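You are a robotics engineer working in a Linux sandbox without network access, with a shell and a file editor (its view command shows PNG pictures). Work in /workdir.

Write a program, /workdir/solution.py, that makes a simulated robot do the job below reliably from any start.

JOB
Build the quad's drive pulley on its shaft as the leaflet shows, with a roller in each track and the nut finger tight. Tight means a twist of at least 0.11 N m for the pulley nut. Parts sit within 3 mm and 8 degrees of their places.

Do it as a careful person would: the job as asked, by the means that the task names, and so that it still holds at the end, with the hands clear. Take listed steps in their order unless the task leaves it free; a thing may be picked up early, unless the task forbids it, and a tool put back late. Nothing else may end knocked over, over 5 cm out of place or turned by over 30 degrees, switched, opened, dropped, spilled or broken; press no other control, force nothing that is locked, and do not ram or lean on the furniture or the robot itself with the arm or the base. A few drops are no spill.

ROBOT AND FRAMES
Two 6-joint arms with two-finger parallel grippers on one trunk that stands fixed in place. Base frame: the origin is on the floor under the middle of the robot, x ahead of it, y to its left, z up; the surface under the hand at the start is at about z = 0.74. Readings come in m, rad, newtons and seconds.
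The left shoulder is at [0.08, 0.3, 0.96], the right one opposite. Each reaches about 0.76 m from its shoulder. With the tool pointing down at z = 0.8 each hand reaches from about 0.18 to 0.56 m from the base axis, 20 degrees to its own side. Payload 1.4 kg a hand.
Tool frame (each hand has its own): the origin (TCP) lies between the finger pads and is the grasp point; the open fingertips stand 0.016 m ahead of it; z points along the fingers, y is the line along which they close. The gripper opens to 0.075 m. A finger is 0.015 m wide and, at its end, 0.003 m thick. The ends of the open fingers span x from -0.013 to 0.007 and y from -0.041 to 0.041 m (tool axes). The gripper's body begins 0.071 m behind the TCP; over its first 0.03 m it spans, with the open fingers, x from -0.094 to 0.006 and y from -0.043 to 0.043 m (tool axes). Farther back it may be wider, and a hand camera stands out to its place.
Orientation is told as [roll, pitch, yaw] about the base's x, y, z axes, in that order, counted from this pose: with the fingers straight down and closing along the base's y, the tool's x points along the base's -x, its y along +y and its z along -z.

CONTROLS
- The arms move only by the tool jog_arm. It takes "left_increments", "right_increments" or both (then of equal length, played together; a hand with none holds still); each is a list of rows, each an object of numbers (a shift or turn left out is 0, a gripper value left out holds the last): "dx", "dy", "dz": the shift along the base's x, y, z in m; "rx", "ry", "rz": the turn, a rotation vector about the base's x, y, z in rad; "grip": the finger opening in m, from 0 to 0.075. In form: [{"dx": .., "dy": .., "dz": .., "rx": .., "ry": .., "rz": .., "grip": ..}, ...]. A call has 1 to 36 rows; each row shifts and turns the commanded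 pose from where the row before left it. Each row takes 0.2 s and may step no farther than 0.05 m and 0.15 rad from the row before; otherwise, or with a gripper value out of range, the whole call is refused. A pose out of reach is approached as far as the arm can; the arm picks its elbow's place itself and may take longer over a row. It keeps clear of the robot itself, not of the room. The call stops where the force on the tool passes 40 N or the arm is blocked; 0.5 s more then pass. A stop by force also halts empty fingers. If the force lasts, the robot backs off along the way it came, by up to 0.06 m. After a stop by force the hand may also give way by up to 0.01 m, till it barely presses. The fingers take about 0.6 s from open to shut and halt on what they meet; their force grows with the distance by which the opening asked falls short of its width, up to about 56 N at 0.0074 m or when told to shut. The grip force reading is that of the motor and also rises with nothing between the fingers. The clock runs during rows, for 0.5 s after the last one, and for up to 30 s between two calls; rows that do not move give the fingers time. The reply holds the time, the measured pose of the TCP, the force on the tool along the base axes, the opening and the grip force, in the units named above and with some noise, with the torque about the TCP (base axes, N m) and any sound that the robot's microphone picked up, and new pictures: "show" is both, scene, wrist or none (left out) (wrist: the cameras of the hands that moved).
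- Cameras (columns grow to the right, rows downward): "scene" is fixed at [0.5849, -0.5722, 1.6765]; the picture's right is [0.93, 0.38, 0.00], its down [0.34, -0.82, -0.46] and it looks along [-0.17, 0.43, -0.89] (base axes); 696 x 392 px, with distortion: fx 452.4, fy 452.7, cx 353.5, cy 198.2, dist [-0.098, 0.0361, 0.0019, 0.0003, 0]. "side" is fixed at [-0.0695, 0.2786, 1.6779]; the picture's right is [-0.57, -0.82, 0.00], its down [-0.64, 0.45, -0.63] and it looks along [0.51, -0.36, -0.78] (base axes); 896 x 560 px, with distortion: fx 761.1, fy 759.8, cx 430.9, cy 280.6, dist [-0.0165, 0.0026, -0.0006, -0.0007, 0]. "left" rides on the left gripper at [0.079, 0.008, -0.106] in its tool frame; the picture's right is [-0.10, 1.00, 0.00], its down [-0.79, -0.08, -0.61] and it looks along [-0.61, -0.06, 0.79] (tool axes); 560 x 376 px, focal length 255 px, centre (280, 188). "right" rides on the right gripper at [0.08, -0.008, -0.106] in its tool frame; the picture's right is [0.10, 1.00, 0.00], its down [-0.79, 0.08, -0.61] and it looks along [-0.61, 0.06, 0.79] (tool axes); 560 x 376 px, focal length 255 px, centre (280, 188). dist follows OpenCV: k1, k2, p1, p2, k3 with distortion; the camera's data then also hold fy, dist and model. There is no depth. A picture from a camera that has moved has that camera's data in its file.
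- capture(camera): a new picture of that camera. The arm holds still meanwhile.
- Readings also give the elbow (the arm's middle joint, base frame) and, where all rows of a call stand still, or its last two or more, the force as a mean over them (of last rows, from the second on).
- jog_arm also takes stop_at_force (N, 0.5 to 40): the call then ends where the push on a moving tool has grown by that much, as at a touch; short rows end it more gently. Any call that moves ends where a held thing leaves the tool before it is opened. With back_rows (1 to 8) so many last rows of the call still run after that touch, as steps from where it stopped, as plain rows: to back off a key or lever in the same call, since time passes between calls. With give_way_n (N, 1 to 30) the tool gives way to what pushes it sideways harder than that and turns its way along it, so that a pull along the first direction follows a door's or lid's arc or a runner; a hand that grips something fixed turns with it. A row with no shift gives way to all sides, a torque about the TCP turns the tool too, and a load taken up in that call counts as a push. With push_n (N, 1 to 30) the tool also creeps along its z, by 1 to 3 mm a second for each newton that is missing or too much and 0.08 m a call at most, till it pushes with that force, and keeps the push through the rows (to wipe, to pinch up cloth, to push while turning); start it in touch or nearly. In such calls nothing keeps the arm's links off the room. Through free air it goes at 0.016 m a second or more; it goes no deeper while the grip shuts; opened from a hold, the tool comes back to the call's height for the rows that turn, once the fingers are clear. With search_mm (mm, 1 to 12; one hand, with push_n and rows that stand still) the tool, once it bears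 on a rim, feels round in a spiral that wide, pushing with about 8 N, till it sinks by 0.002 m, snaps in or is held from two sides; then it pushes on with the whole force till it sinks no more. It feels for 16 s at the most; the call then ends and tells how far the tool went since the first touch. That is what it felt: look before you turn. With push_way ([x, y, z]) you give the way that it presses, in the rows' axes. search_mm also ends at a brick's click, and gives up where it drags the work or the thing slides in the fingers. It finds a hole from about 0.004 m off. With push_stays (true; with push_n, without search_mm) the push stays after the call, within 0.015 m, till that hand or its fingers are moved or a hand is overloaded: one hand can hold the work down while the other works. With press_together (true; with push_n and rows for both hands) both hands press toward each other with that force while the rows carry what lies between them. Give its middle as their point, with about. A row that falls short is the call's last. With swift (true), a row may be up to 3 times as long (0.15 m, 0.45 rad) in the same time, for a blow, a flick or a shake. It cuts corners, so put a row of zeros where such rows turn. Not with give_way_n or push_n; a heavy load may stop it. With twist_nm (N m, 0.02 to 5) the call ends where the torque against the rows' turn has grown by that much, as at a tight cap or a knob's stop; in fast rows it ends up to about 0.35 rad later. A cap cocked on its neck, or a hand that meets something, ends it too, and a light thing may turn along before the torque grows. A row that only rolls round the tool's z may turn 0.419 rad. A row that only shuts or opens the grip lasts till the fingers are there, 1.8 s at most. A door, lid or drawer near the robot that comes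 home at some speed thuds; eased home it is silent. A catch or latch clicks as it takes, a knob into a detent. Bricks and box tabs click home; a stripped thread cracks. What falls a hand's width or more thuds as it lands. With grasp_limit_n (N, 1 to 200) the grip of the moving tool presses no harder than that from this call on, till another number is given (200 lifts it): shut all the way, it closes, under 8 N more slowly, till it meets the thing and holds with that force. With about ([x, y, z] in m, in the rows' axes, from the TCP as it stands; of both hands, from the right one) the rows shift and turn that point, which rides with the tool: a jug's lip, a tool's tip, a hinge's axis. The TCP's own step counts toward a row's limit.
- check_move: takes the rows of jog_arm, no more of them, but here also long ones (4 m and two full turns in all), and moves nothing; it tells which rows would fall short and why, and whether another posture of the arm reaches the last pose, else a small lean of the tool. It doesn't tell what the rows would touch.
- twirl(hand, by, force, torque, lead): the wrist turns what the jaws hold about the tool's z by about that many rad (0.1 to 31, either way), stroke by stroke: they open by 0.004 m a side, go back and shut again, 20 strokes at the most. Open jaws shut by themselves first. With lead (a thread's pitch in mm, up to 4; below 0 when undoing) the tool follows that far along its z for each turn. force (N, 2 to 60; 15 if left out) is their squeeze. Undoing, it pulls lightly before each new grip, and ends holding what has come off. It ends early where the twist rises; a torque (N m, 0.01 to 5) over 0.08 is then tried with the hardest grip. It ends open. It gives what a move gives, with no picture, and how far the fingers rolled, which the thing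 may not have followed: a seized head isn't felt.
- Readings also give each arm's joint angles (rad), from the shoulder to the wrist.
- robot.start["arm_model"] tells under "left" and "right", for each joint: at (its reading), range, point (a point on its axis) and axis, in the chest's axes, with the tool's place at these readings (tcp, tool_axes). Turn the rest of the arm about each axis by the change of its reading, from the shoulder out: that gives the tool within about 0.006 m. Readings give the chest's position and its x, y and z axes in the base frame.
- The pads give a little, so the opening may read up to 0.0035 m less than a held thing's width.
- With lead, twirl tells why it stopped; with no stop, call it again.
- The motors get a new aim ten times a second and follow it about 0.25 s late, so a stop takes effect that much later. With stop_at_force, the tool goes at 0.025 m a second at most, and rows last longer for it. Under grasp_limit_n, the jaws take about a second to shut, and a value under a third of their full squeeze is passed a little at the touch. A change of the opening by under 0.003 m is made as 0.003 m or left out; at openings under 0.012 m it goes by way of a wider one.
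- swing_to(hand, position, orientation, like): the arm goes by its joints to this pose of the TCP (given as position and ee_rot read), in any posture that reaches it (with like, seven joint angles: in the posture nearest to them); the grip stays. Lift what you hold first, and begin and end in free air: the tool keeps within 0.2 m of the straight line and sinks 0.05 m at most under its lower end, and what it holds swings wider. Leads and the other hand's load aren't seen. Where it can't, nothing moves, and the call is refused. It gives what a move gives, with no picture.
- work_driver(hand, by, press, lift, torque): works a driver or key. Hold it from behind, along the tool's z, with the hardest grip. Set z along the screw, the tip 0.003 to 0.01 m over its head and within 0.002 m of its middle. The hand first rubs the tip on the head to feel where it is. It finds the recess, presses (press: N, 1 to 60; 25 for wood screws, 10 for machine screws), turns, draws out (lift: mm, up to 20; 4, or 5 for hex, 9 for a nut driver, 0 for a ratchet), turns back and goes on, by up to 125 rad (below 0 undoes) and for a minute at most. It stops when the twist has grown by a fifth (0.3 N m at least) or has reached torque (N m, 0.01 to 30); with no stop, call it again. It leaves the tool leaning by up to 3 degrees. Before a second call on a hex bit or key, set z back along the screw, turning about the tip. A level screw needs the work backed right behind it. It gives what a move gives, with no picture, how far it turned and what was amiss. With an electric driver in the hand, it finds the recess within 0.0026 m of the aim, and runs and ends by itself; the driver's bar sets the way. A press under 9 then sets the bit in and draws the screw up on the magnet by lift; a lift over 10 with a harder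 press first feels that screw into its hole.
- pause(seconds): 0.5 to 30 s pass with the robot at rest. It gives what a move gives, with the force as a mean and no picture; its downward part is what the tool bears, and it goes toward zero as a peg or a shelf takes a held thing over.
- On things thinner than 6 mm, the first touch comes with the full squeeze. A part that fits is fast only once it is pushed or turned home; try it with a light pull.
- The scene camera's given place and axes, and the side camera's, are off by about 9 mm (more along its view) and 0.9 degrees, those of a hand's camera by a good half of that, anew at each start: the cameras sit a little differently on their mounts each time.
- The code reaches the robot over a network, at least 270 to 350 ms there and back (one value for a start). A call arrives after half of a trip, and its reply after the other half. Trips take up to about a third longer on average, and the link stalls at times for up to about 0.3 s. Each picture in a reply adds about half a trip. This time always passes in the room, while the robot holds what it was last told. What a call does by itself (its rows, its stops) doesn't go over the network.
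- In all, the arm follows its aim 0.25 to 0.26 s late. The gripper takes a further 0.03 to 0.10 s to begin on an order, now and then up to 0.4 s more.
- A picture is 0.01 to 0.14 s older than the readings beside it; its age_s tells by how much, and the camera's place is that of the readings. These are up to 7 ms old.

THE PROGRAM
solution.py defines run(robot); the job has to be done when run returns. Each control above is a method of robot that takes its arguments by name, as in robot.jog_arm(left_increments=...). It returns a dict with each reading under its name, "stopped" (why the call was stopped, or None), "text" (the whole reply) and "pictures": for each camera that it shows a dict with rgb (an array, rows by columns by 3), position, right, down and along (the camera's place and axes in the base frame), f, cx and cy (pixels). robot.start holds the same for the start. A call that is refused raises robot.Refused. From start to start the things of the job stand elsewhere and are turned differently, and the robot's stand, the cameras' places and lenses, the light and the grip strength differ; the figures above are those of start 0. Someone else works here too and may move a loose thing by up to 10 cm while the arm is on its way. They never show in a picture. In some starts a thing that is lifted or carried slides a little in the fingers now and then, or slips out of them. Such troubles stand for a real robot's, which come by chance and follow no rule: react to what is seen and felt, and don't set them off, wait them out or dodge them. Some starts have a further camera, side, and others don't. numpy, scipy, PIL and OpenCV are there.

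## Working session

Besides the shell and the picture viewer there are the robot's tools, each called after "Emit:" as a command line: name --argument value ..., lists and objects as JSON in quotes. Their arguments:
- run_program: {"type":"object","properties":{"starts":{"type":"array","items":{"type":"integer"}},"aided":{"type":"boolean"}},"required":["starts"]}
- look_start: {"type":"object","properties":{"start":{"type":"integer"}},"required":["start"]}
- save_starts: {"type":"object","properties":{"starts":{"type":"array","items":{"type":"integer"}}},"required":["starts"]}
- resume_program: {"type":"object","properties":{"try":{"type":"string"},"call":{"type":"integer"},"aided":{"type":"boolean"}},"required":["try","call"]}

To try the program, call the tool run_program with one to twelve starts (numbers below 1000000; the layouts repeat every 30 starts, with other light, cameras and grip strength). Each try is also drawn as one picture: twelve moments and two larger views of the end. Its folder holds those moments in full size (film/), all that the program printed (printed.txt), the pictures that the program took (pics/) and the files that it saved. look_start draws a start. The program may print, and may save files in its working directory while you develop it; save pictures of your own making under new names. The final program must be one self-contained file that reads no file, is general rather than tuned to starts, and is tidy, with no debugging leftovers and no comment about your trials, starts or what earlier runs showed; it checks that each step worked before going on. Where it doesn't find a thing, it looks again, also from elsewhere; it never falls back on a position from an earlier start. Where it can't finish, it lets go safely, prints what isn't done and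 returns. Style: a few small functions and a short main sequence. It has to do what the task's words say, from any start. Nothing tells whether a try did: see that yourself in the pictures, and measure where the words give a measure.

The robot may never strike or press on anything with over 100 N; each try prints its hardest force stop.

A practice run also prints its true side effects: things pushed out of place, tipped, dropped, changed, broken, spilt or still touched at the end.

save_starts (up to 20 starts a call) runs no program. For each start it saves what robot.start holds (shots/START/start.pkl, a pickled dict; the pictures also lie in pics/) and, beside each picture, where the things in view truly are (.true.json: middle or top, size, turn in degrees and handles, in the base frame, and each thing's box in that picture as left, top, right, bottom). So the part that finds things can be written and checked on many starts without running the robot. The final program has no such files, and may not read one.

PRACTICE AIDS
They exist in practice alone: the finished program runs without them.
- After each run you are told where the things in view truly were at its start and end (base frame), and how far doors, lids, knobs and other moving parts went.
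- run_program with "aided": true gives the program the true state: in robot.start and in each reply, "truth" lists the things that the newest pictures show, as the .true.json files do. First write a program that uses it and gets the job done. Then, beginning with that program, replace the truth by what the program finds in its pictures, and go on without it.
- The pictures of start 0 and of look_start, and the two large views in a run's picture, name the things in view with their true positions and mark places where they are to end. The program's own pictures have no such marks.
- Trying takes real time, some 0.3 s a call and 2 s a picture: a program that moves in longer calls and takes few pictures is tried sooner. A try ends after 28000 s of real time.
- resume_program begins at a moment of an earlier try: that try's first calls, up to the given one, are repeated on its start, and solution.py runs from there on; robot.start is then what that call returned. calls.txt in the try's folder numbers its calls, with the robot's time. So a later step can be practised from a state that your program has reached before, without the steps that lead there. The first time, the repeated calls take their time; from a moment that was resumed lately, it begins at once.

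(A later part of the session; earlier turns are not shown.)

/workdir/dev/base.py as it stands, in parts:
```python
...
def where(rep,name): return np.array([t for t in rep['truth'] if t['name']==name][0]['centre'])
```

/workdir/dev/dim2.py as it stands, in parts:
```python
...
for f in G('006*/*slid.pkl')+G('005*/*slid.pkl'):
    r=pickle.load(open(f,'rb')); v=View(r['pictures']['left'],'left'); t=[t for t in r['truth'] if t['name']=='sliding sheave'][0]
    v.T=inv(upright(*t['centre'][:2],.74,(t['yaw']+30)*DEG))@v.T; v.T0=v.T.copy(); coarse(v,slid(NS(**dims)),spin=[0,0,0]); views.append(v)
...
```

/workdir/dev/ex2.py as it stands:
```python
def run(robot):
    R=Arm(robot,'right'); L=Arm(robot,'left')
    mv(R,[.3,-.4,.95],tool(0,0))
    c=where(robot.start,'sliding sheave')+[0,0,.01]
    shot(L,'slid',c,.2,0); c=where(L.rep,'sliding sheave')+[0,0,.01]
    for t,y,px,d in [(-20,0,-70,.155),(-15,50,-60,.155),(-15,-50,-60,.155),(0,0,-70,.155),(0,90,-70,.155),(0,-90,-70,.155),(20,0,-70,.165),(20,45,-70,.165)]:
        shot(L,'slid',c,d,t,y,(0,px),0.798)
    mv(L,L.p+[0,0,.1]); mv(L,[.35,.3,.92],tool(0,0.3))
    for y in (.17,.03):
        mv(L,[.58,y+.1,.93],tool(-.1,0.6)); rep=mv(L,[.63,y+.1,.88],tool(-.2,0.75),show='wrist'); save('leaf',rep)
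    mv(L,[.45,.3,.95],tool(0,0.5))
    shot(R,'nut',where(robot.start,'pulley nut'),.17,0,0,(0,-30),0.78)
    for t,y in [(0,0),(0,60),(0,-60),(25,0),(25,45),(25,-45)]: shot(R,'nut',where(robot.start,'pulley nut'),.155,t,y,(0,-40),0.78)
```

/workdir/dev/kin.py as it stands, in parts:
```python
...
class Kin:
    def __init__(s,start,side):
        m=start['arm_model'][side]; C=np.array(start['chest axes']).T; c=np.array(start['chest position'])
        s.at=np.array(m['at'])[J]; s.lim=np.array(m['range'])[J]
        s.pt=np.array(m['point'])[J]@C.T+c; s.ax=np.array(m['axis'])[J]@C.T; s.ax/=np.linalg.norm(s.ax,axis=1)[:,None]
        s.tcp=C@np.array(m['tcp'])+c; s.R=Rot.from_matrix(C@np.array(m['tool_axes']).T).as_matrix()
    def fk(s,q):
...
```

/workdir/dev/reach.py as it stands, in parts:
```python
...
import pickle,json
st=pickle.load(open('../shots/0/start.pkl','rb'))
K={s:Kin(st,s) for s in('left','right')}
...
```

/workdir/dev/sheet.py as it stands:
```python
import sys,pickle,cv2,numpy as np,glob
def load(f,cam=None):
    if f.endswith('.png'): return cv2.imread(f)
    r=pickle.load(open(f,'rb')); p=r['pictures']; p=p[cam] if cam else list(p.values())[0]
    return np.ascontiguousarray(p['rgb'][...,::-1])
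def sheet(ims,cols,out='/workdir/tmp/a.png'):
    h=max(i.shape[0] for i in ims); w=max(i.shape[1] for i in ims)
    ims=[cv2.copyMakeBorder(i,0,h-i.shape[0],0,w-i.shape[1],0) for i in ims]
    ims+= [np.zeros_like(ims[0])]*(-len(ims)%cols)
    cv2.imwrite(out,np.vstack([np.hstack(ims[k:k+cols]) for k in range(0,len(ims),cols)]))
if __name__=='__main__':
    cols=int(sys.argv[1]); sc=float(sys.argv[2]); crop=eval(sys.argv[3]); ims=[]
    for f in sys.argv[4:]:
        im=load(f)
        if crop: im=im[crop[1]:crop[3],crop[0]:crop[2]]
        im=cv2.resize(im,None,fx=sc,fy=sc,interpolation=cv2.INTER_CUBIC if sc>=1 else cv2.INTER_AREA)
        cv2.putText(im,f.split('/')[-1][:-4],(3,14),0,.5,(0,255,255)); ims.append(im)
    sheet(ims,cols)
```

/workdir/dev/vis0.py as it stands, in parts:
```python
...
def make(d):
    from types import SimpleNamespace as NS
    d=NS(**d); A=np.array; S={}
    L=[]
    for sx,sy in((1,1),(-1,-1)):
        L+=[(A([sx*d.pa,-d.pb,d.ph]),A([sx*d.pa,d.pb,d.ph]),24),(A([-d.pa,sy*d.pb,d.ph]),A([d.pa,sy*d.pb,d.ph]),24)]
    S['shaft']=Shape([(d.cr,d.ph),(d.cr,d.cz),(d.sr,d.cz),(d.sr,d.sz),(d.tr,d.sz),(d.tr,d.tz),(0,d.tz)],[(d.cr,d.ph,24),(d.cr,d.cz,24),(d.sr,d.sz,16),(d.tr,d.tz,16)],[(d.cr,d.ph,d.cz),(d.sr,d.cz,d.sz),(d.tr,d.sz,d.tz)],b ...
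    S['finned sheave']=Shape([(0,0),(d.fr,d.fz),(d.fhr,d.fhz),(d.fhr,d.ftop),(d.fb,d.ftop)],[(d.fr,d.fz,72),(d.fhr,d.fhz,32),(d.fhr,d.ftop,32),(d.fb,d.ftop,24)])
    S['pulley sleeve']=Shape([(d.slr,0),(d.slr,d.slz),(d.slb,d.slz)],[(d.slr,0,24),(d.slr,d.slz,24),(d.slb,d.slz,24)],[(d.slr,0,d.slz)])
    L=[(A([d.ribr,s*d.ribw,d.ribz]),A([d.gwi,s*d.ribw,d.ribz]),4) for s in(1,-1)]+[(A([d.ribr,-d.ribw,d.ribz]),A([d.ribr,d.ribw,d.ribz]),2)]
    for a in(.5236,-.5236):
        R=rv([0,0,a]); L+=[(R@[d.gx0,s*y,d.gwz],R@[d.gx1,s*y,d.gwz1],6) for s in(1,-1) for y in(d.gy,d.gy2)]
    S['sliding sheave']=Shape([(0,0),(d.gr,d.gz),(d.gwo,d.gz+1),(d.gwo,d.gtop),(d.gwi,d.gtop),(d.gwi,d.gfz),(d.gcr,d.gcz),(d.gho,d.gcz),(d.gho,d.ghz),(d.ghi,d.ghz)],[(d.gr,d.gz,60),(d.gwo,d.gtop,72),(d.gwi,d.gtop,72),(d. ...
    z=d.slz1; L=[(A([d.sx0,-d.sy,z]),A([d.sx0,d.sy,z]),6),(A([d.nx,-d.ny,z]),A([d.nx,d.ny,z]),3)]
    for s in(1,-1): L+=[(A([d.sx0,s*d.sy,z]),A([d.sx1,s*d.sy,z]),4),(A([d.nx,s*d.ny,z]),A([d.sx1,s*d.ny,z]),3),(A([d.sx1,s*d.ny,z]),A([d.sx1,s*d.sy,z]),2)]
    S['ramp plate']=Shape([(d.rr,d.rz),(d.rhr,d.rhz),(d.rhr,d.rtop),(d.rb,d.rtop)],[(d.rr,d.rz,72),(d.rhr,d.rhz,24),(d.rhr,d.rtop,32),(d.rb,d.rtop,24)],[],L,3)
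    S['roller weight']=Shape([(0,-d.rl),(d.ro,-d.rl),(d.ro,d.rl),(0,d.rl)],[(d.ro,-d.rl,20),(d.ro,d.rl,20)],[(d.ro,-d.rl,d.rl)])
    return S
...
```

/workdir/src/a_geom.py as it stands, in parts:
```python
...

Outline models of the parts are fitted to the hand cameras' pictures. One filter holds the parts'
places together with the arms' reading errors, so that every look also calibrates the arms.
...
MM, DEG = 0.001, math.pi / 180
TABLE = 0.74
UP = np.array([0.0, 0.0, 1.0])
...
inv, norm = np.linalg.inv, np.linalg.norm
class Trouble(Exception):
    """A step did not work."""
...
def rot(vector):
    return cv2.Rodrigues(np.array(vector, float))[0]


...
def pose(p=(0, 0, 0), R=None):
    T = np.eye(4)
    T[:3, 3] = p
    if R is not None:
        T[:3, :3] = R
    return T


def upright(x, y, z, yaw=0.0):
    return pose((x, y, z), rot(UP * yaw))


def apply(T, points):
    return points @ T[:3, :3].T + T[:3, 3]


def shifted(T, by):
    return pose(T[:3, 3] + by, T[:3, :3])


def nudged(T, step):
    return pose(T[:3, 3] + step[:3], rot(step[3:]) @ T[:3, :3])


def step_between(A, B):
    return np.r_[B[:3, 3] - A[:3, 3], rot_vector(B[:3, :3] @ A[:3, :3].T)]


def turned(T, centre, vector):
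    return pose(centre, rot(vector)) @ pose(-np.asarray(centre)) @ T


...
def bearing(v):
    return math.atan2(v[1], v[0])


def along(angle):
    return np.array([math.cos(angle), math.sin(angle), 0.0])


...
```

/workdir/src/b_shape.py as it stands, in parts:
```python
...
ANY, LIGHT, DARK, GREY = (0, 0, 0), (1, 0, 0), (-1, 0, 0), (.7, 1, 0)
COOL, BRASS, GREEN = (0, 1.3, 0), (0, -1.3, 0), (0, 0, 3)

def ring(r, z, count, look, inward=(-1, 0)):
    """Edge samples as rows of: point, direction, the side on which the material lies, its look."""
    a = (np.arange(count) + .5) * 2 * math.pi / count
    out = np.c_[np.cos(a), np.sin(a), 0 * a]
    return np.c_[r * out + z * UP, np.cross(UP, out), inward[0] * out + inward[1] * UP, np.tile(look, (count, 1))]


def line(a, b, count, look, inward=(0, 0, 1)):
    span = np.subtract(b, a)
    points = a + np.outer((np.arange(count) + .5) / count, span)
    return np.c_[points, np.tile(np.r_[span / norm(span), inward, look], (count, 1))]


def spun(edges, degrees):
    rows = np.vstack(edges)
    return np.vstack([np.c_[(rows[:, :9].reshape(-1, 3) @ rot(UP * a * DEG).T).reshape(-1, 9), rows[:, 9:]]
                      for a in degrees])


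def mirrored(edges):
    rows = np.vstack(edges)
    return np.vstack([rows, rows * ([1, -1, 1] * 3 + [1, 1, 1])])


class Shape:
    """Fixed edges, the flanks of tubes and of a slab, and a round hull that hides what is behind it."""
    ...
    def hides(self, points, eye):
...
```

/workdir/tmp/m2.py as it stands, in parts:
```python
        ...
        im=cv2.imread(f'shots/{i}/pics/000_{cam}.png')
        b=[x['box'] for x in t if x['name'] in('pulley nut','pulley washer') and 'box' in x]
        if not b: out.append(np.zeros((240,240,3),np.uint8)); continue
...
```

View /workdir/tmp/a.png

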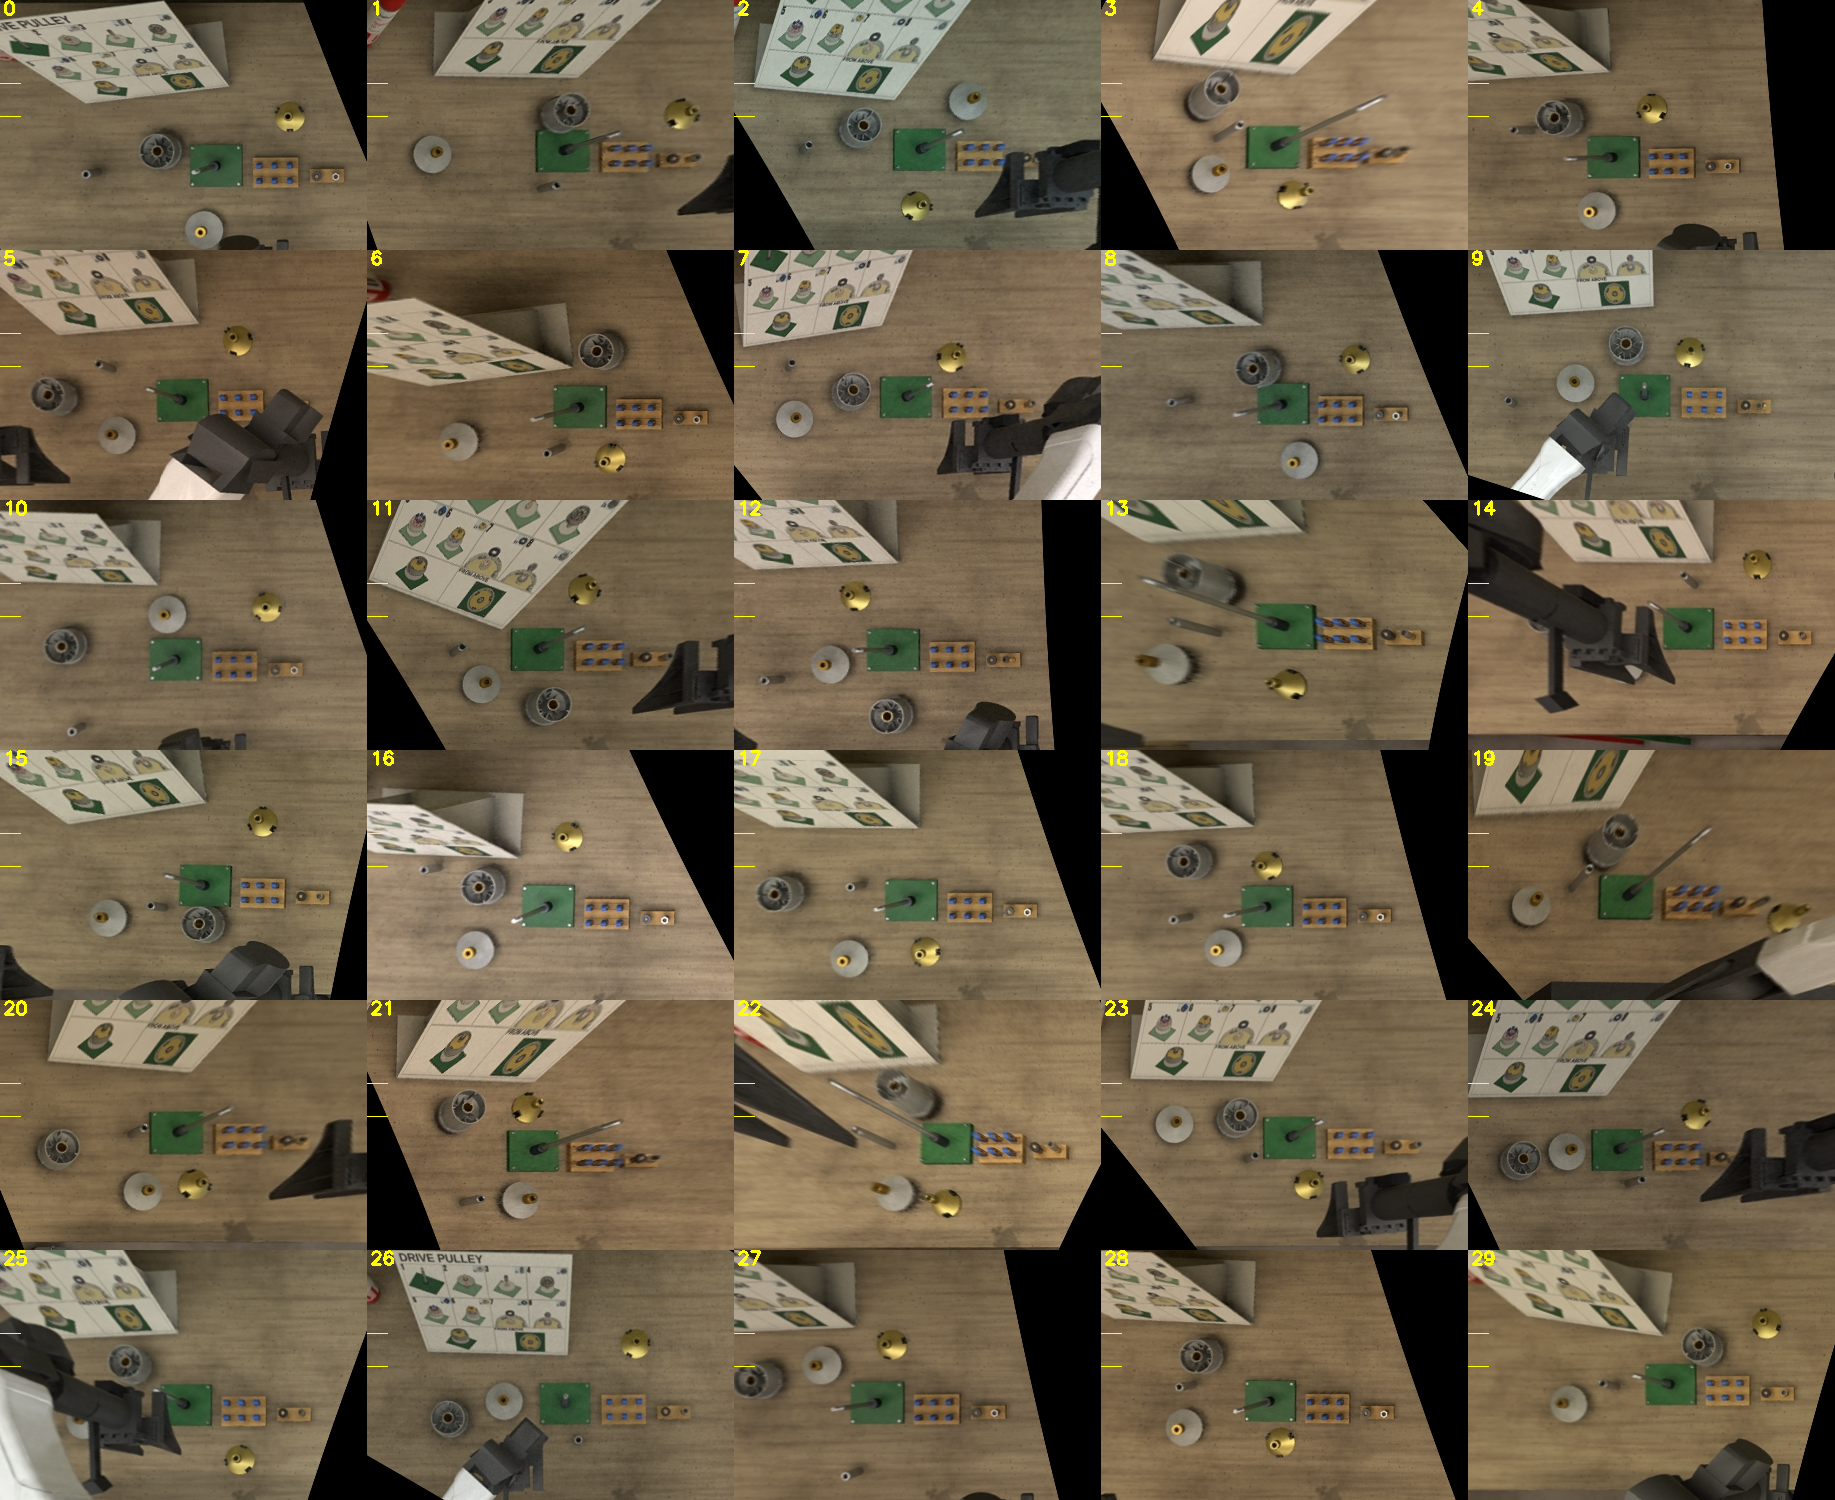

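```bash
cd /workdir/src && cat > c_models.py <<'E'


def shaft_shape():
    hull = [(15, 6), (15, 21), (7, 21), (7, 101.5), (5.8, 101.5), (5.8, 121.3), (0, 121.3)]
    return Shape([ring(15, 6, 20, SOOT), ring(15, 21, 20, ANY), ring(5.6, 121.3, 10, ANY)], hull,
                 [(15, 6, 21, SOOT), (7, 21, 101, ANY)], (62.3, 76.4, 6))


def finned_shape():
    return Shape([ring(55, 8.8, 72, GREY), ring(14.6, 20.7, 28, BRASS), ring(14.6, 30, 28, BRASS),
                  ring(7.3, 30, 20, LIGHT, (1, 0))],
                 [(15, 0), (55, 7), (55, 8.8), (14.6, 20.7), (14.6, 30), (7.3, 30)], [(14.6, 21, 30, BRASS)])


def sleeve_shape():
    return Shape([ring(12, 0.5, 20, COOL), ring(11.9, 39.5, 32, GREY), ring(7.4, 39.4, 24, LIGHT, (1, 0))],
                 [(12, 0), (12, 39.4), (7.3, 39.4)], [(12, 1, 39, COOL)])


def sliding_shape():
    walls = [line((17, 7.6, 22.7), (38, 7.6, 22.7), 6, LIGHT, (0, 1, 0)),
             line((17, 10, 22.7), (38, 10, 22.7), 6, LIGHT, (0, -1, 0))]
    rib = [line((39.2, 1.8, 38), (45.9, 1.8, 38), 5, LIGHT, (0, -1, 0)),
           line((39.2, 0, 38), (39.2, 1.8, 38), 1, LIGHT, (1, 0, 0))]
    rings = [ring(55, 12.9, 48, GREY), ring(49, 38, 64, GREY), ring(45.9, 38, 64, LIGHT, (1, 0)),
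             ring(16.55, 36.1, 28, LIGHT), ring(14, 36.1, 28, BRASS)]
    hull = [(15, 0), (55, 11), (55, 12.9), (49, 13.3), (49, 38), (45.9, 38), (45.9, 26.3), (30, 13.8),
            (16.55, 13.8), (16.55, 36.1), (12.3, 36.1)]
    return Shape(rings + [spun([mirrored(walls)], range(30, 360, 60)), spun([mirrored(rib)], (0, 120, 240))], hull)


def ramp_shape():
    slide = [line((35.3, 0, 8.7), (35.3, 9.5, 8.7), 3, SOOT, (1, 0, 0)),
             line((35.3, 9.55, 8.7), (43.5, 9.55, 8.7), 4, SOOT, (0, -1, 0)),
             line((38.3, 2.5, 8.7), (43.5, 2.5, 8.7), 3, SOOT, (0, 1, 0))]
    rings = [ring(44, 3.1, 72, BRASS), ring(12.9, 16.9, 20, ANY), ring(12.9, 25, 28, ANY), ring(7.25, 25, 20, LIGHT, (1, 0))]
    return Shape(rings + [spun([mirrored(slide)], (0, 120, 240))], [(44, 0), (44, 3.1), (12.9, 16.9), (12.9, 25), (7.25, 25)])


def roller_shape():
    return Shape([ring(8.6, -6.9, 16, COOL, (-1, 3)), ring(8.6, 6.9, 16, COOL, (-1, -3))],
                 [(0, -7), (8.6, -7), (8.6, 7), (0, 7)], [(9, -6, 6, COOL)])


def washer_shape():
    return Shape([ring(13.9, 0.3, 32, DARK), ring(13.9, 3.7, 32, DARK), ring(6.5, 3.7, 16, ANY)],
                 [(13.9, 0), (13.9, 3.7), (6.5, 3.7)])


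def nut_shape():
    face = [line((9.5, -5.5, 10), (9.5, 5.5, 10), 5, GREY, (-1, 0, 0)), line((9.5, -5.5, 0), (9.5, 5.5, 0), 5, COOL),
            line((9.5, 5.5, 0), (9.5, 5.5, 10), 4, ANY, (-1, 0, 0))]
    return Shape([ring(6, 10, 20, LIGHT, (1, 0)), spun(face, range(0, 360, 60))], [(9.5, 0), (9.5, 10), (6, 10)])


def fingers_shape(gap):
    edges = np.vstack([line((-5.85, 0, 12.3), (-16.5, 0, .8), 5, DARK, (0, 1, 0)),
                       line((-16.5, 0, .8), (-49.9, 2.3, -36), 14, DARK, (0, 1, 0)),
                       line((6.4, 2.75, 14), (6.5, 7.3, -12), 10, DARK, (0, -1, 0)),
                       line((6.55, 10.45, -20), (6.55, 19.65, -42), 10, DARK, (0, -1, 0)),
                       line((6.4, .3, 14), (6.4, 2.5, 14), 3, DARK, (-1, 0, -1))])
    edges[:, 1] += gap / MM / 2
    return Shape([mirrored([edges])])


def gripper_outlines(gap):
    """Corners of the two fingers and of the gripper's body, in the tool's axes."""
    finger = np.array([(6.4, 0, 15), (6.4, 3, 15), (6.5, 8, -13), (6.5, 27, -56), (6.5, 27, -70), (-75, 0, -70),
                       (-50, 0, -36), (-16.5, 0, 1), (-6, 0, 12.5)]) * MM + (0, gap / 2, 0)
    body = np.array([(6.5, 50, -60), (6.5, -50, -60), (0, -50, -130), (0, 50, -130)]) * MM
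    return finger, finger * (1, -1, 1), body
E
sed -i 's/^COOL, BRASS, GREEN = (0, 1.3, 0), (0, -1.3, 0), (0, 0, 3)/COOL, BRASS, GREEN, SOOT = (0, 1.3, 0), (0, -1.3, 0), (0, 0, 3), (-.7, .5, -1)/' b_shape.py
cat > d_filter.py <<'E'


# ---------------------------------------------------------------- the filter

def adjoint(T):
    R = T[:3, :3]
    return np.block([[R, np.cross(T[:3, 3], R.T).T], [0 * R, R]])


def doubt(mm, degrees):
    return np.r_[np.ones(3) * mm * MM, np.ones(3) * degrees * DEG]


class Belief:
    """The joint uncertainty of all frames: six entries each, a shift and a turn in the frame's own axes."""

    def __init__(self):
        self.frames, self.P = [], np.zeros((0, 0))

    def add(self, frame):
        self.frames.append(frame)
        self.P = np.pad(self.P, (0, 6))
        return slice(len(self.P) - 6, len(self.P))

    def loosen(self, frame, sigma, keep=1.0):
        self.P[frame.slots] *= keep
        self.P[:, frame.slots] *= keep
        self.P[frame.slots, frame.slots] += np.diag(sigma ** 2)

    def refine(self, rounds):
        """An iterated update. Each round gives weighted rows and misses, taken at the estimate so far."""
        total = np.zeros(len(self.P))
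        for rows, misses in rounds:
            information = rows.T @ rows
            after = np.linalg.solve(np.eye(len(total)) + self.P @ information, self.P)
            step = after @ (rows.T @ misses + information @ total) - total
            total += step
            for frame in self.frames:
                frame.correct(step[frame.slots])
        self.P = (after + after.T) / 2


class Frame:
    """A pose on a parent frame, or in the room."""

    def __init__(self, belief, shape=None):
        self.belief, self.shape, self.slots = belief, shape, belief.add(self)
        self.parent, self.local = None, np.eye(4)

    @property
    def T(self):
        return self.parent.T @ self.local if self.parent else self.local

    @property
    def place(self):
        return self.T[:3, 3].copy()

    def put(self, T, sigma, parent=None):
        self.parent, self.local = parent, inv(parent.T) @ T if parent else T
        self.belief.loosen(self, sigma, keep=0)
        return self

    def twists(self):
        """How the filter's entries move this frame."""
        J = self.parent.twists() if self.parent else np.zeros((6, len(self.belief.P)))
        J[:, self.slots] = adjoint(self.T)
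        return J

    def correct(self, step):
        self.local = self.local @ pose(step[:3], rot(step[3:]))


class Chain(Frame):
    """An arm's six joints. Its entries in the filter are the errors of their readings."""
    USED = [0, 1, 3, 4, 5, 6]

    def __init__(self, belief, start, side):
        super().__init__(belief)
        model, chest = start['arm_model'][side], pose(start['chest position'], np.transpose(start['chest axes']))
        self.zero, self.limits, points, axes = (np.array(model[k])[self.USED] for k in ('at', 'range', 'point', 'axis'))
        self.points, self.axes = apply(chest, points), axes @ chest[:3, :3].T / norm(axes, axis=1)[:, None]
        self.tool = chest @ pose(model['tcp'], Rotation.from_matrix(np.transpose(model['tool_axes'])).as_matrix())
        self.angles, self.errors = self.zero, np.zeros(6)
        belief.loosen(self, np.array([1.2, 1.2, 1.5, 2, 2, 2]) * DEG)

    def forward(self, angles):
        """The tool's pose, and a point on each joint's axis with its direction."""
        T, points, axes = np.eye(4), [], []
        for point, axis, angle in zip(self.points, self.axes, angles - self.zero):
            points.append(apply(T, point))
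            axes.append(T[:3, :3] @ axis)
            T = turned(T, points[-1], axes[-1] * angle)
        return T @ self.tool, np.array(points), np.array(axes)

    def solve(self, goal, angles):
        """Joint angles for a true pose of the tool, or None where it is out of reach."""
        for _ in range(30):
            T, points, axes = self.forward(angles + self.errors)
            miss = step_between(T, goal) * [1, 1, 1, .2, .2, .2]
            if norm(miss) < 2e-5:
                return angles
            J = np.c_[np.cross(axes, T[:3, 3] - points), .2 * axes].T
            step = np.linalg.solve(J.T @ J + 2e-5 * np.eye(6), J.T @ miss)
            angles = np.clip(angles + step * min(1, .4 / abs(step).max()), *(self.limits + [.04, -.04]).T)
        return None

    def set(self, angles):
        self.angles = angles
        self.local, points, axes = self.forward(angles + self.errors)
        self.screws = np.c_[np.cross(points, axes), axes].T

    def twists(self):
        J = np.zeros((6, len(self.belief.P)))
        J[:, self.slots] = self.screws
        return J

    def correct(self, step):
        self.errors = self.errors + step
        self.set(self.angles)
E
cat > e_view.py <<'E'


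# ---------------------------------------------------------------- pictures

def sample(image, uv):
    flat = uv.reshape(-1, uv.shape[-2], 2).astype(np.float32)
    return cv2.remap(image, flat[..., 0], flat[..., 1], cv2.INTER_LINEAR).reshape(uv.shape[:-1] + image.shape[2:])


class Outline:
    """The edge samples of a shape that a view shows, with their places and normals in the picture."""

    def __init__(self, view, shape, T, others=(), masked=True, most=1000):
        eye = view.camera.place
        edges = shape.edges(apply(inv(T), eye))
        points = apply(T, edges[:, :3])
        seen = ~shape.hides(edges[:, :3], apply(inv(T), eye))
        self.total = seen.sum()
        if masked:
            seen &= sample(view.free, view.project(points)) > 0
        for other in others if seen.any() else ():
            back = inv(other.T)
            seen &= ~other.shape.hides(apply(back, points), apply(back, eye))
        keep = np.flatnonzero(seen)
        if len(keep) > most:
            keep = keep[np.linspace(0, len(keep) - 1, most).astype(int)]
        self.count, self.points, self.looks = len(keep), points[keep], edges[keep, 9:]
        self.uv, self.shifts = view.project(self.points), view.shifts(self.points)
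        tangent, inward = (np.einsum('nij,nj->ni', self.shifts[..., :3], edges[keep, k:k + 3] @ T[:3, :3].T) for k in (3, 6))
        normals = tangent[:, ::-1] * (-1, 1) / (norm(tangent, axis=1)[:, None] + 1e-9)
        self.normals = normals * np.where((normals * inward).sum(1) < 0, -1, 1)[:, None]


class View:
    """A hand camera's picture, as lightness, coolness and greenness beside those of the table."""

    def __init__(self, picture, arm):
        self.camera, self.focal = arm.camera, picture['f']
        self.centre = np.array([picture['cx'], picture['cy']]) - .5
        colours = cv2.GaussianBlur(picture['rgb'].astype(np.float32), (0, 0), .6) / arm.table_colour
        self.features = colours @ np.float32([[1 / 3, -1, -.5], [1 / 3, 0, 1], [1 / 3, 1, -.5]])
        free = np.ones(colours.shape[:2], np.uint8)
        for corners in gripper_outlines(arm.gap) if arm.fingers_known else ():
            cv2.fillPoly(free, [np.rint(self.project(apply(arm.hand.T, corners))).astype(np.int32)], 0)
        self.free = cv2.erode(free, np.ones((7, 7)), borderValue=0)
        slopes = np.stack([cv2.Sobel(self.features, -1, 1, 0), cv2.Sobel(self.features, -1, 0, 1)]) / 8
        slopes *= self.free[..., None] / np.sqrt((slopes ** 2).sum((0, 3), keepdims=True) + .04 ** 2)
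        self.slopes = {blur: [cv2.GaussianBlur(s, (0, 0), blur) for s in slopes] for blur in (2.5, 1.5, .7)}

    def project(self, points):
        local = apply(inv(self.camera.T), points)
        return self.focal * local[..., :2] / np.maximum(local[..., 2:], .01) + self.centre

    def shifts(self, points):
        """How points move in the picture under a twist about the room's origin."""
        local, R = apply(inv(self.camera.T), points), self.camera.T[:3, :3]
        depth = np.maximum(local[:, 2, None, None], .01)
        slide = self.focal / depth * (R.T[:2] - local[:, :2, None] / depth * R.T[2])
        return np.concatenate([slide, np.cross(points[:, None], slide)], axis=2)

    def score(self, outline, uv, blur):
        """How well the picture's edges bear out an outline that is laid at these pixels."""
        looks = outline.looks / (norm(outline.looks, axis=1)[:, None] + 1e-9)
        agree = sum(np.einsum('...nc,nc->...', sample(self.slopes[blur][k], uv), looks * outline.normals[:, k:k + 1])
                    for k in (0, 1))
        return agree / max(1, outline.looks.any(1).sum())

    def edge_misses(self, outline, width):
        """The distance to the nearest fitting edge across each sample, and a weight for it."""
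        steps = np.arange(-width - 1, width + 1.01, .5)
        profile = sample(self.features, outline.uv[:, None] + steps[:, None] * outline.normals[:, None])
        slope, steps = profile[:, 2:] - profile[:, :-2], steps[2:-2]
        strength = np.where(outline.looks.any(1)[:, None], (slope * outline.looks[:, None]).sum(2), norm(slope, axis=2))
        before, here, after = strength[:, :-2], strength[:, 1:-1], strength[:, 2:]
        peaks = (here >= before) & (here >= after) & (here > .025)
        merit = peaks * np.sqrt(np.clip(here, 0, .3)) * np.exp(-1.5 * (steps / width) ** 2)
        best = np.arange(outline.count), merit.argmax(1)
        a, b, c = before[best], here[best], after[best]
        misses = steps[best[1]] + np.clip(.25 * (a - c) / np.minimum(a - 2 * b + c, -1e-6), -.25, .25)
        return misses, np.clip(b / .08, 0, 1) * peaks[best] / (1 + (4 * misses / width) ** 2)

    def relative(self, body):
        return body.twists() - self.camera.twists()

    def snap(self, body, others):
        """Tries poses of a body within its uncertainty and takes the best as a rough measurement."""
        outline = Outline(self, body.shape, body.T, others, masked=False, most=110)
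        if outline.count < 10 or sample(self.free, outline.uv).mean() < .25:
            return False
        J, belief = self.relative(body), body.belief
        values, vectors = np.linalg.eigh(J @ belief.P @ J.T)
        root = vectors * np.sqrt(np.maximum(values, 0))
        _, reach, turn = np.linalg.svd((outline.shifts @ root).reshape(-1, 6) / math.sqrt(outline.count), False)
        modes, best = outline.shifts @ root @ turn.T, np.zeros((1, 6))
        random = np.random.default_rng(0)
        for blur, spread in ((2.5, 99), (2.5, 4), (1.5, 2), (1.5, 1), (.7, .5)):
            count = int(np.clip(200 * reach[0], 400, 6000)) if spread == 99 else 600
            tries = random.normal(size=(count, 6)) * np.minimum(1.3, spread / (reach + 1e-9))
            tries = np.vstack([best, tries + best[random.integers(len(best), size=count)]])
            scores = self.score(outline, outline.uv + np.einsum('nij,kj->kni', modes, tries), blur)
            order = np.argsort(.002 * (tries ** 2).sum(1) - scores)
            best = tries[order[:6]]
        uv = outline.uv + modes @ best[0]
        if scores[order[0]] < SEEN * max(.4, sample(self.free, uv).mean()):
            return False
        weight = 1.5 / math.sqrt(outline.count)
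        belief.refine([(weight * (outline.shifts @ J).reshape(2 * outline.count, -1), weight * (uv - outline.uv).ravel())])
        return True

    def fit(self, bodies, others=()):
        """Refines the filter on those of the bodies that the picture shows, and returns them."""
        blockers = {body: [other for other in others if other is not body] for body in bodies}
        seen = [body for body in bodies if self.snap(body, blockers[body])]

        def rounds():
            for width in (4, 3, 3, 2, 2, 2):
                rows, misses = [np.zeros((0, len(seen[0].belief.P)))], [[]]
                for body in seen:
                    outline = Outline(self, body.shape, body.T, blockers[body])
                    if outline.count:
                        miss, weight = self.edge_misses(outline, width)
                        weight = np.sqrt(weight) / EDGE_NOISE
                        across = np.einsum('ni,nij->nj', outline.normals, outline.shifts)
                        rows.append(weight[:, None] * across @ self.relative(body))
                        misses.append(weight * miss)
                yield np.vstack(rows), np.concatenate(misses)

        if seen:
            seen[0].belief.refine(rounds())
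        return seen

    def rate(self, shape, T, others=(), blur=.7):
        outline = Outline(self, shape, T, others)
        return self.score(outline, outline.uv, blur) if outline.count > .2 * outline.total else 0.0

    def scan(self, shape, T, centre, span):
        """Slides a shape over the table round a centre. Returns scores with places, the best first."""
        tile, found = .06, []
        fine = np.arange(-tile / 2, tile / 2, .0025)
        offsets = np.array([(x, y, 0) for x in fine for y in fine])
        for x, y in itertools.product(np.arange(-span, span + .001, tile), repeat=2):
            middle = np.array([centre[0] + x, centre[1] + y, T[2, 3]])
            pixel = self.project(middle)
            if not (.17 < middle[0] < .82 and (abs(pixel - self.centre) < self.centre + 20).all()):
                continue
            outline = Outline(self, shape, pose(middle, T[:3, :3]), masked=False, most=70)
            scores = self.score(outline, self.project(outline.points + offsets[:, None]), 1.5)
            found.append((scores.max(), middle + offsets[scores.argmax()]))
        return sorted(found, key=lambda hit: -hit[0])
E
sed -i 's/^TABLE = 0.74$/TABLE = 0.74\nSEEN, EDGE_NOISE = 0.16, 0.8/' a_geom.py
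cat > f_arm.py <<'E'


# ---------------------------------------------------------------- arms

class Arm:
    """One arm with its hand and camera. Poses are true ones, as far as the filter knows them."""

    def __init__(self, robot, belief, side):
        self.robot, self.side, self.chain = robot, side, Chain(belief, robot.start, side)
        self.base, self.fingers_known = self.chain.points[0], False
        self.chain.set(np.array(robot.start[side + '_joint angles'])[Chain.USED])
        self.hand = Frame(belief).put(self.chain.T, SLOP, self.chain)
        self.read(robot.start)
        picture = robot.start['pictures'][side]
        axes = Rotation.from_matrix(np.c_[picture['right'], picture['down'], picture['along']]).as_matrix()
        self.camera = Frame(belief).put(pose(picture['position'], axes), doubt((4.7, 3.5, 5.5), .35), self.hand)
        self.table_colour = np.median(picture['rgb'][:120].reshape(-1, 3), 0).astype(np.float32)
        self.fingers = Frame(belief, fingers_shape(self.gap)).put(self.hand.T, doubt(.2, .1), self.hand)
        self.aimed = self.chain.forward(self.chain.angles)[0]

    def read(self, reply):
        before = self.chain.T
        self.chain.set(np.array(reply[self.side + '_joint angles'])[Chain.USED])
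        self.gap, self.force = reply[self.side + '_finger_gap'], np.array(reply[self.side + '_contact_force'])
        way = norm(step_between(before, self.chain.T) * [1, 1, 1, .15, .15, .15])
        keep = math.exp(-way / .25)
        self.hand.local = nudged(np.eye(4), keep * step_between(np.eye(4), self.hand.local))
        self.hand.belief.loosen(self.hand, SLOP * math.sqrt(1.02 - keep ** 2), keep)

    def jog(self, step=np.zeros(6), rows=1, rest=0, grip=None, **options):
        row = dict(zip(('dx', 'dy', 'dz', 'rx', 'ry', 'rz'), (step / rows).tolist()))
        if grip is not None:
            row['grip'] = float(np.clip(grip, 0, OPEN))
        reply = self.robot.jog_arm(**{self.side + '_increments': [row] * rows + [{'dx': 0.0}] * rest}, **options)
        self.read(reply)
        return reply

    def solve(self, goal):
        return self.chain.solve(goal @ inv(self.hand.local), self.chain.angles)

    def move(self, goal, speed=.12, onward=False, **options):
        """One straight move. It starts from the measured pose, or (onward) from the pose last aimed at."""
        angles = self.solve(goal)
        if angles is None:
            raise Trouble('a pose is out of reach')
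        start = self.aimed if onward else self.chain.forward(self.chain.angles)[0]
        self.aimed = self.chain.forward(angles)[0]
        step = step_between(start, self.aimed)
        rows = math.ceil(max(norm(step[:3]) / (.2 * speed), norm(step[3:]) / min(.14, 1.2 * speed), 1))
        return self.jog(step, min(rows, 34), **options)

    def miss(self, goal):
        return step_between(self.hand.T, goal)

    def settle(self, goal, tolerance=1.5 * MM, tries=4, **options):
        """Repeats a move until the soft joints have really brought the hand there."""
        for _ in range(tries):
            if norm(self.miss(goal) * [1, 1, 1, .05, .05, .05]) < tolerance:
                return True
            self.move(goal, **options)
        return False

    def view(self):
        return View(self.jog(show='wrist')['pictures'][self.side], self)

    def azimuth(self, point):
        return bearing(point - self.base)

    def reaches(self, goal):
        """Whether a pose lies within reach with some room to spare."""
        return self.solve(shifted(goal, .012 * along(self.azimuth(goal[:3, 3])) + .005 * UP)) is not None
E
sed -i 's/^class Chain(Frame):/SLOP = doubt(.9, .15)\n\n\nclass Chain(Frame):/' d_filter.py
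sed -i 's/^TABLE = 0.74$/TABLE, OPEN = 0.74, 0.075/' a_geom.py
cd ../dev && cat > lib.py <<'E'
import glob,pickle,json,time
from types import SimpleNamespace as NS
for f in sorted(glob.glob('/workdir/src/*.py')): exec(compile(open(f).read(),f,'exec'))
import sheet
np.set_printoptions(suppress=True,linewidth=200,precision=2)
G=lambda p:sorted(glob.glob('/workdir/runs/'+p))
L=lambda f:pickle.load(open(f,'rb'))
def draw(v,rgb,bodies,others=(),sc=2,crop=None):
    im=cv2.resize(np.ascontiguousarray(rgb[...,::-1]),None,fx=sc,fy=sc,interpolation=cv2.INTER_CUBIC)
    for b in bodies:
        o=Outline(v,b.shape,b.T,[x for x in others if x is not b])
        for p in o.uv: cv2.circle(im,tuple((((p+.5)*sc-.5)*16).astype(int)),14,(0,0,255),-1,cv2.LINE_AA,4)
    cs,_=cv2.findContours(cv2.resize(v.free,None,fx=sc,fy=sc,interpolation=0),cv2.RETR_LIST,cv2.CHAIN_APPROX_SIMPLE); cv2.drawContours(im,cs,-1,(120,120,0),1)
    return im if crop is None else im[crop[1]*sc:crop[3]*sc,crop[0]*sc:crop[2]*sc]
def truths(i):
    out={}
    for f in glob.glob(f'/workdir/shots/{i}/pics/*.true.json'):
        for t in json.load(open(f))['things']: out[(t['name'],*t['centre'])]=t
    return list(out.values())
E
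cat > t1.py <<'E'
from lib import *
S={'finned sheave':finned_shape(),'pulley sleeve':sleeve_shape(),'sliding sheave':sliding_shape(),'ramp plate':ramp_shape(),'pulley washer':washer_shape(),'pulley nut':nut_shape(),'roller weight':roller_shape()}
st=L('../shots/0/start.pkl'); B=Belief(); arms={s:Arm(NS(start=st),B,s) for s in('left','right')}
for s,a in arms.items():
    v=View(st['pictures'][s],a); print(s,len(v.fit([a.fingers])),v.rate(a.fingers.shape,a.fingers.T),a.camera.local[:3,3]*1000); a.fingers_known=True
tr=truths(0); ro=np.mean([t['centre'] for t in tr if 'roller' in t['name']],0)
shaft=Frame(B,shaft_shape()).put(upright(ro[0]+.021,ro[1]+.175,.74),doubt((3,3,.1),(.01,.01,.3))); bodies=[shaft]; names=['shaft']
for t in tr:
    T=pose(t['centre'],rot([np.pi/2,0,0])) if 'roller' in t['name'] else upright(*t['centre'][:2],t['foot_top_z'][0],(t['yaw']+30)*DEG)
    bodies.append(Frame(B,S[t['name']]).put(T,doubt((2,2,.3),.5))); names.append(t['name'][-8:])
ims=[]
for f in G('005*/0*.pkl'):
    r=L(f); s=list(r['pictures'])[0]; a=arms[s]; a.read(r); t=time.time(); v=View(r['pictures'][s],a); seen=v.fit(bodies,bodies)
    print(f[-12:],round(time.time()-t,2),[(n,round(float(v.rate(b.shape,b.T,bodies)),2)) for n,b in zip(names,bodies) if b in seen],a.chain.errors/DEG)
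    ims.append(draw(v,r['pictures'][s]['rgb'],seen,bodies,2,(60,0,500,300)))
sheet.sheet([ims[i] for i in(2,4,6,7,10,11)],2)
E
python t1.py
```

```text
left 1 0.8745397110995062 [  79.46   12.2  -112.09]
right 1 0.7907636096903303 [  80.39   -9.3  -111.15]
/001_fin.pkl 0.16 [('shaft', 0.5), ('d sheave', 0.78)] [-0.67 -0.54  1.68 -1.72 -2.04  1.24]
/002_fin.pkl 0.14 [('shaft', 0.51), ('d sheave', 0.84)] [-0.51 -0.47  1.72 -2.07 -2.    1.64]
/003_fin.pkl 0.22 [('shaft', 0.47), ('d sheave', 0.64), ('y sleeve', 0.23), ('g sheave', 0.41)] [-0.61 -0.31  1.37 -1.77 -2.06  1.38]
04_shaft.pkl 0.29 [('shaft', 0.57), ('y sleeve', 0.4), ('g sheave', 0.49), ('r weight', 0.78), ('r weight', 0.73), ('r weight', 0.79), ('mp plate', 0.37)] [-0.89 -0.81  1.68 -1.53 -2.45  1.17]
05_shaft.pkl 0.19 [('shaft', 0.55), ('y sleeve', 0.3), ('g sheave', 0.48), ('r weight', 0.65)] [-0.92 -0.76  1.47 -1.41 -2.51  1.11]
006_roll.pkl 0.26 [('shaft', 0.45), ('r weight', 0.82), ('r weight', 0.86), ('r weight', 0.79), ('r weight', 0.71), ('r weight', 0.8), ('r weight', 0.79), ('y washer', 0.47)] [-1.07 -0.77  1.42 -1.46 -2.61  1.17]
007_roll.pkl 0.32 [('shaft', 0.43), ('g sheave', 0.31), ('r weight', 0.73), ('r weight', 0.82), ('r weight', 0.83), ('r weight', 0.61), ('r weight', 0.78), ('r weight', 0.79), ('mp plate', 0.34), ('y washer', 0.23)] [-1.03 -0.77  1.41 -1.44 -2.68  1.17]
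/008_nut.pkl 0.31 [('r weight', 0.68), ('r weight', 0.76), ('r weight', 0.71), ('r weight', 0.69), ('mp plate', 0.33), ('y washer', 0.14), ('lley nut', 0.48)] [-1.11 -0.74  1.32 -1.49 -2.74  1.19]
009_ramp.pkl 0.07 [] [-1.11 -0.74  1.32 -1.49 -2.74  1.19]
0_sleeve.pkl 0.17 [('y sleeve', 0.64), ('g sheave', 0.62)] [-0.82 -1.82  2.48 -3.12 -1.4   0.78]
1_sleeve.pkl 0.15 [('y sleeve', 0.61), ('g sheave', 0.52)] [-0.79 -1.4   1.52 -2.63 -1.4   0.67]
012_slid.pkl 0.25 [('shaft', 0.48), ('g sheave', 0.72), ('r weight', 0.66), ('r weight', 0.62), ('r weight', 0.53), ('r weight', 0.41)] [-0.6  -1.03  1.15 -2.33 -1.4   0.52]
```

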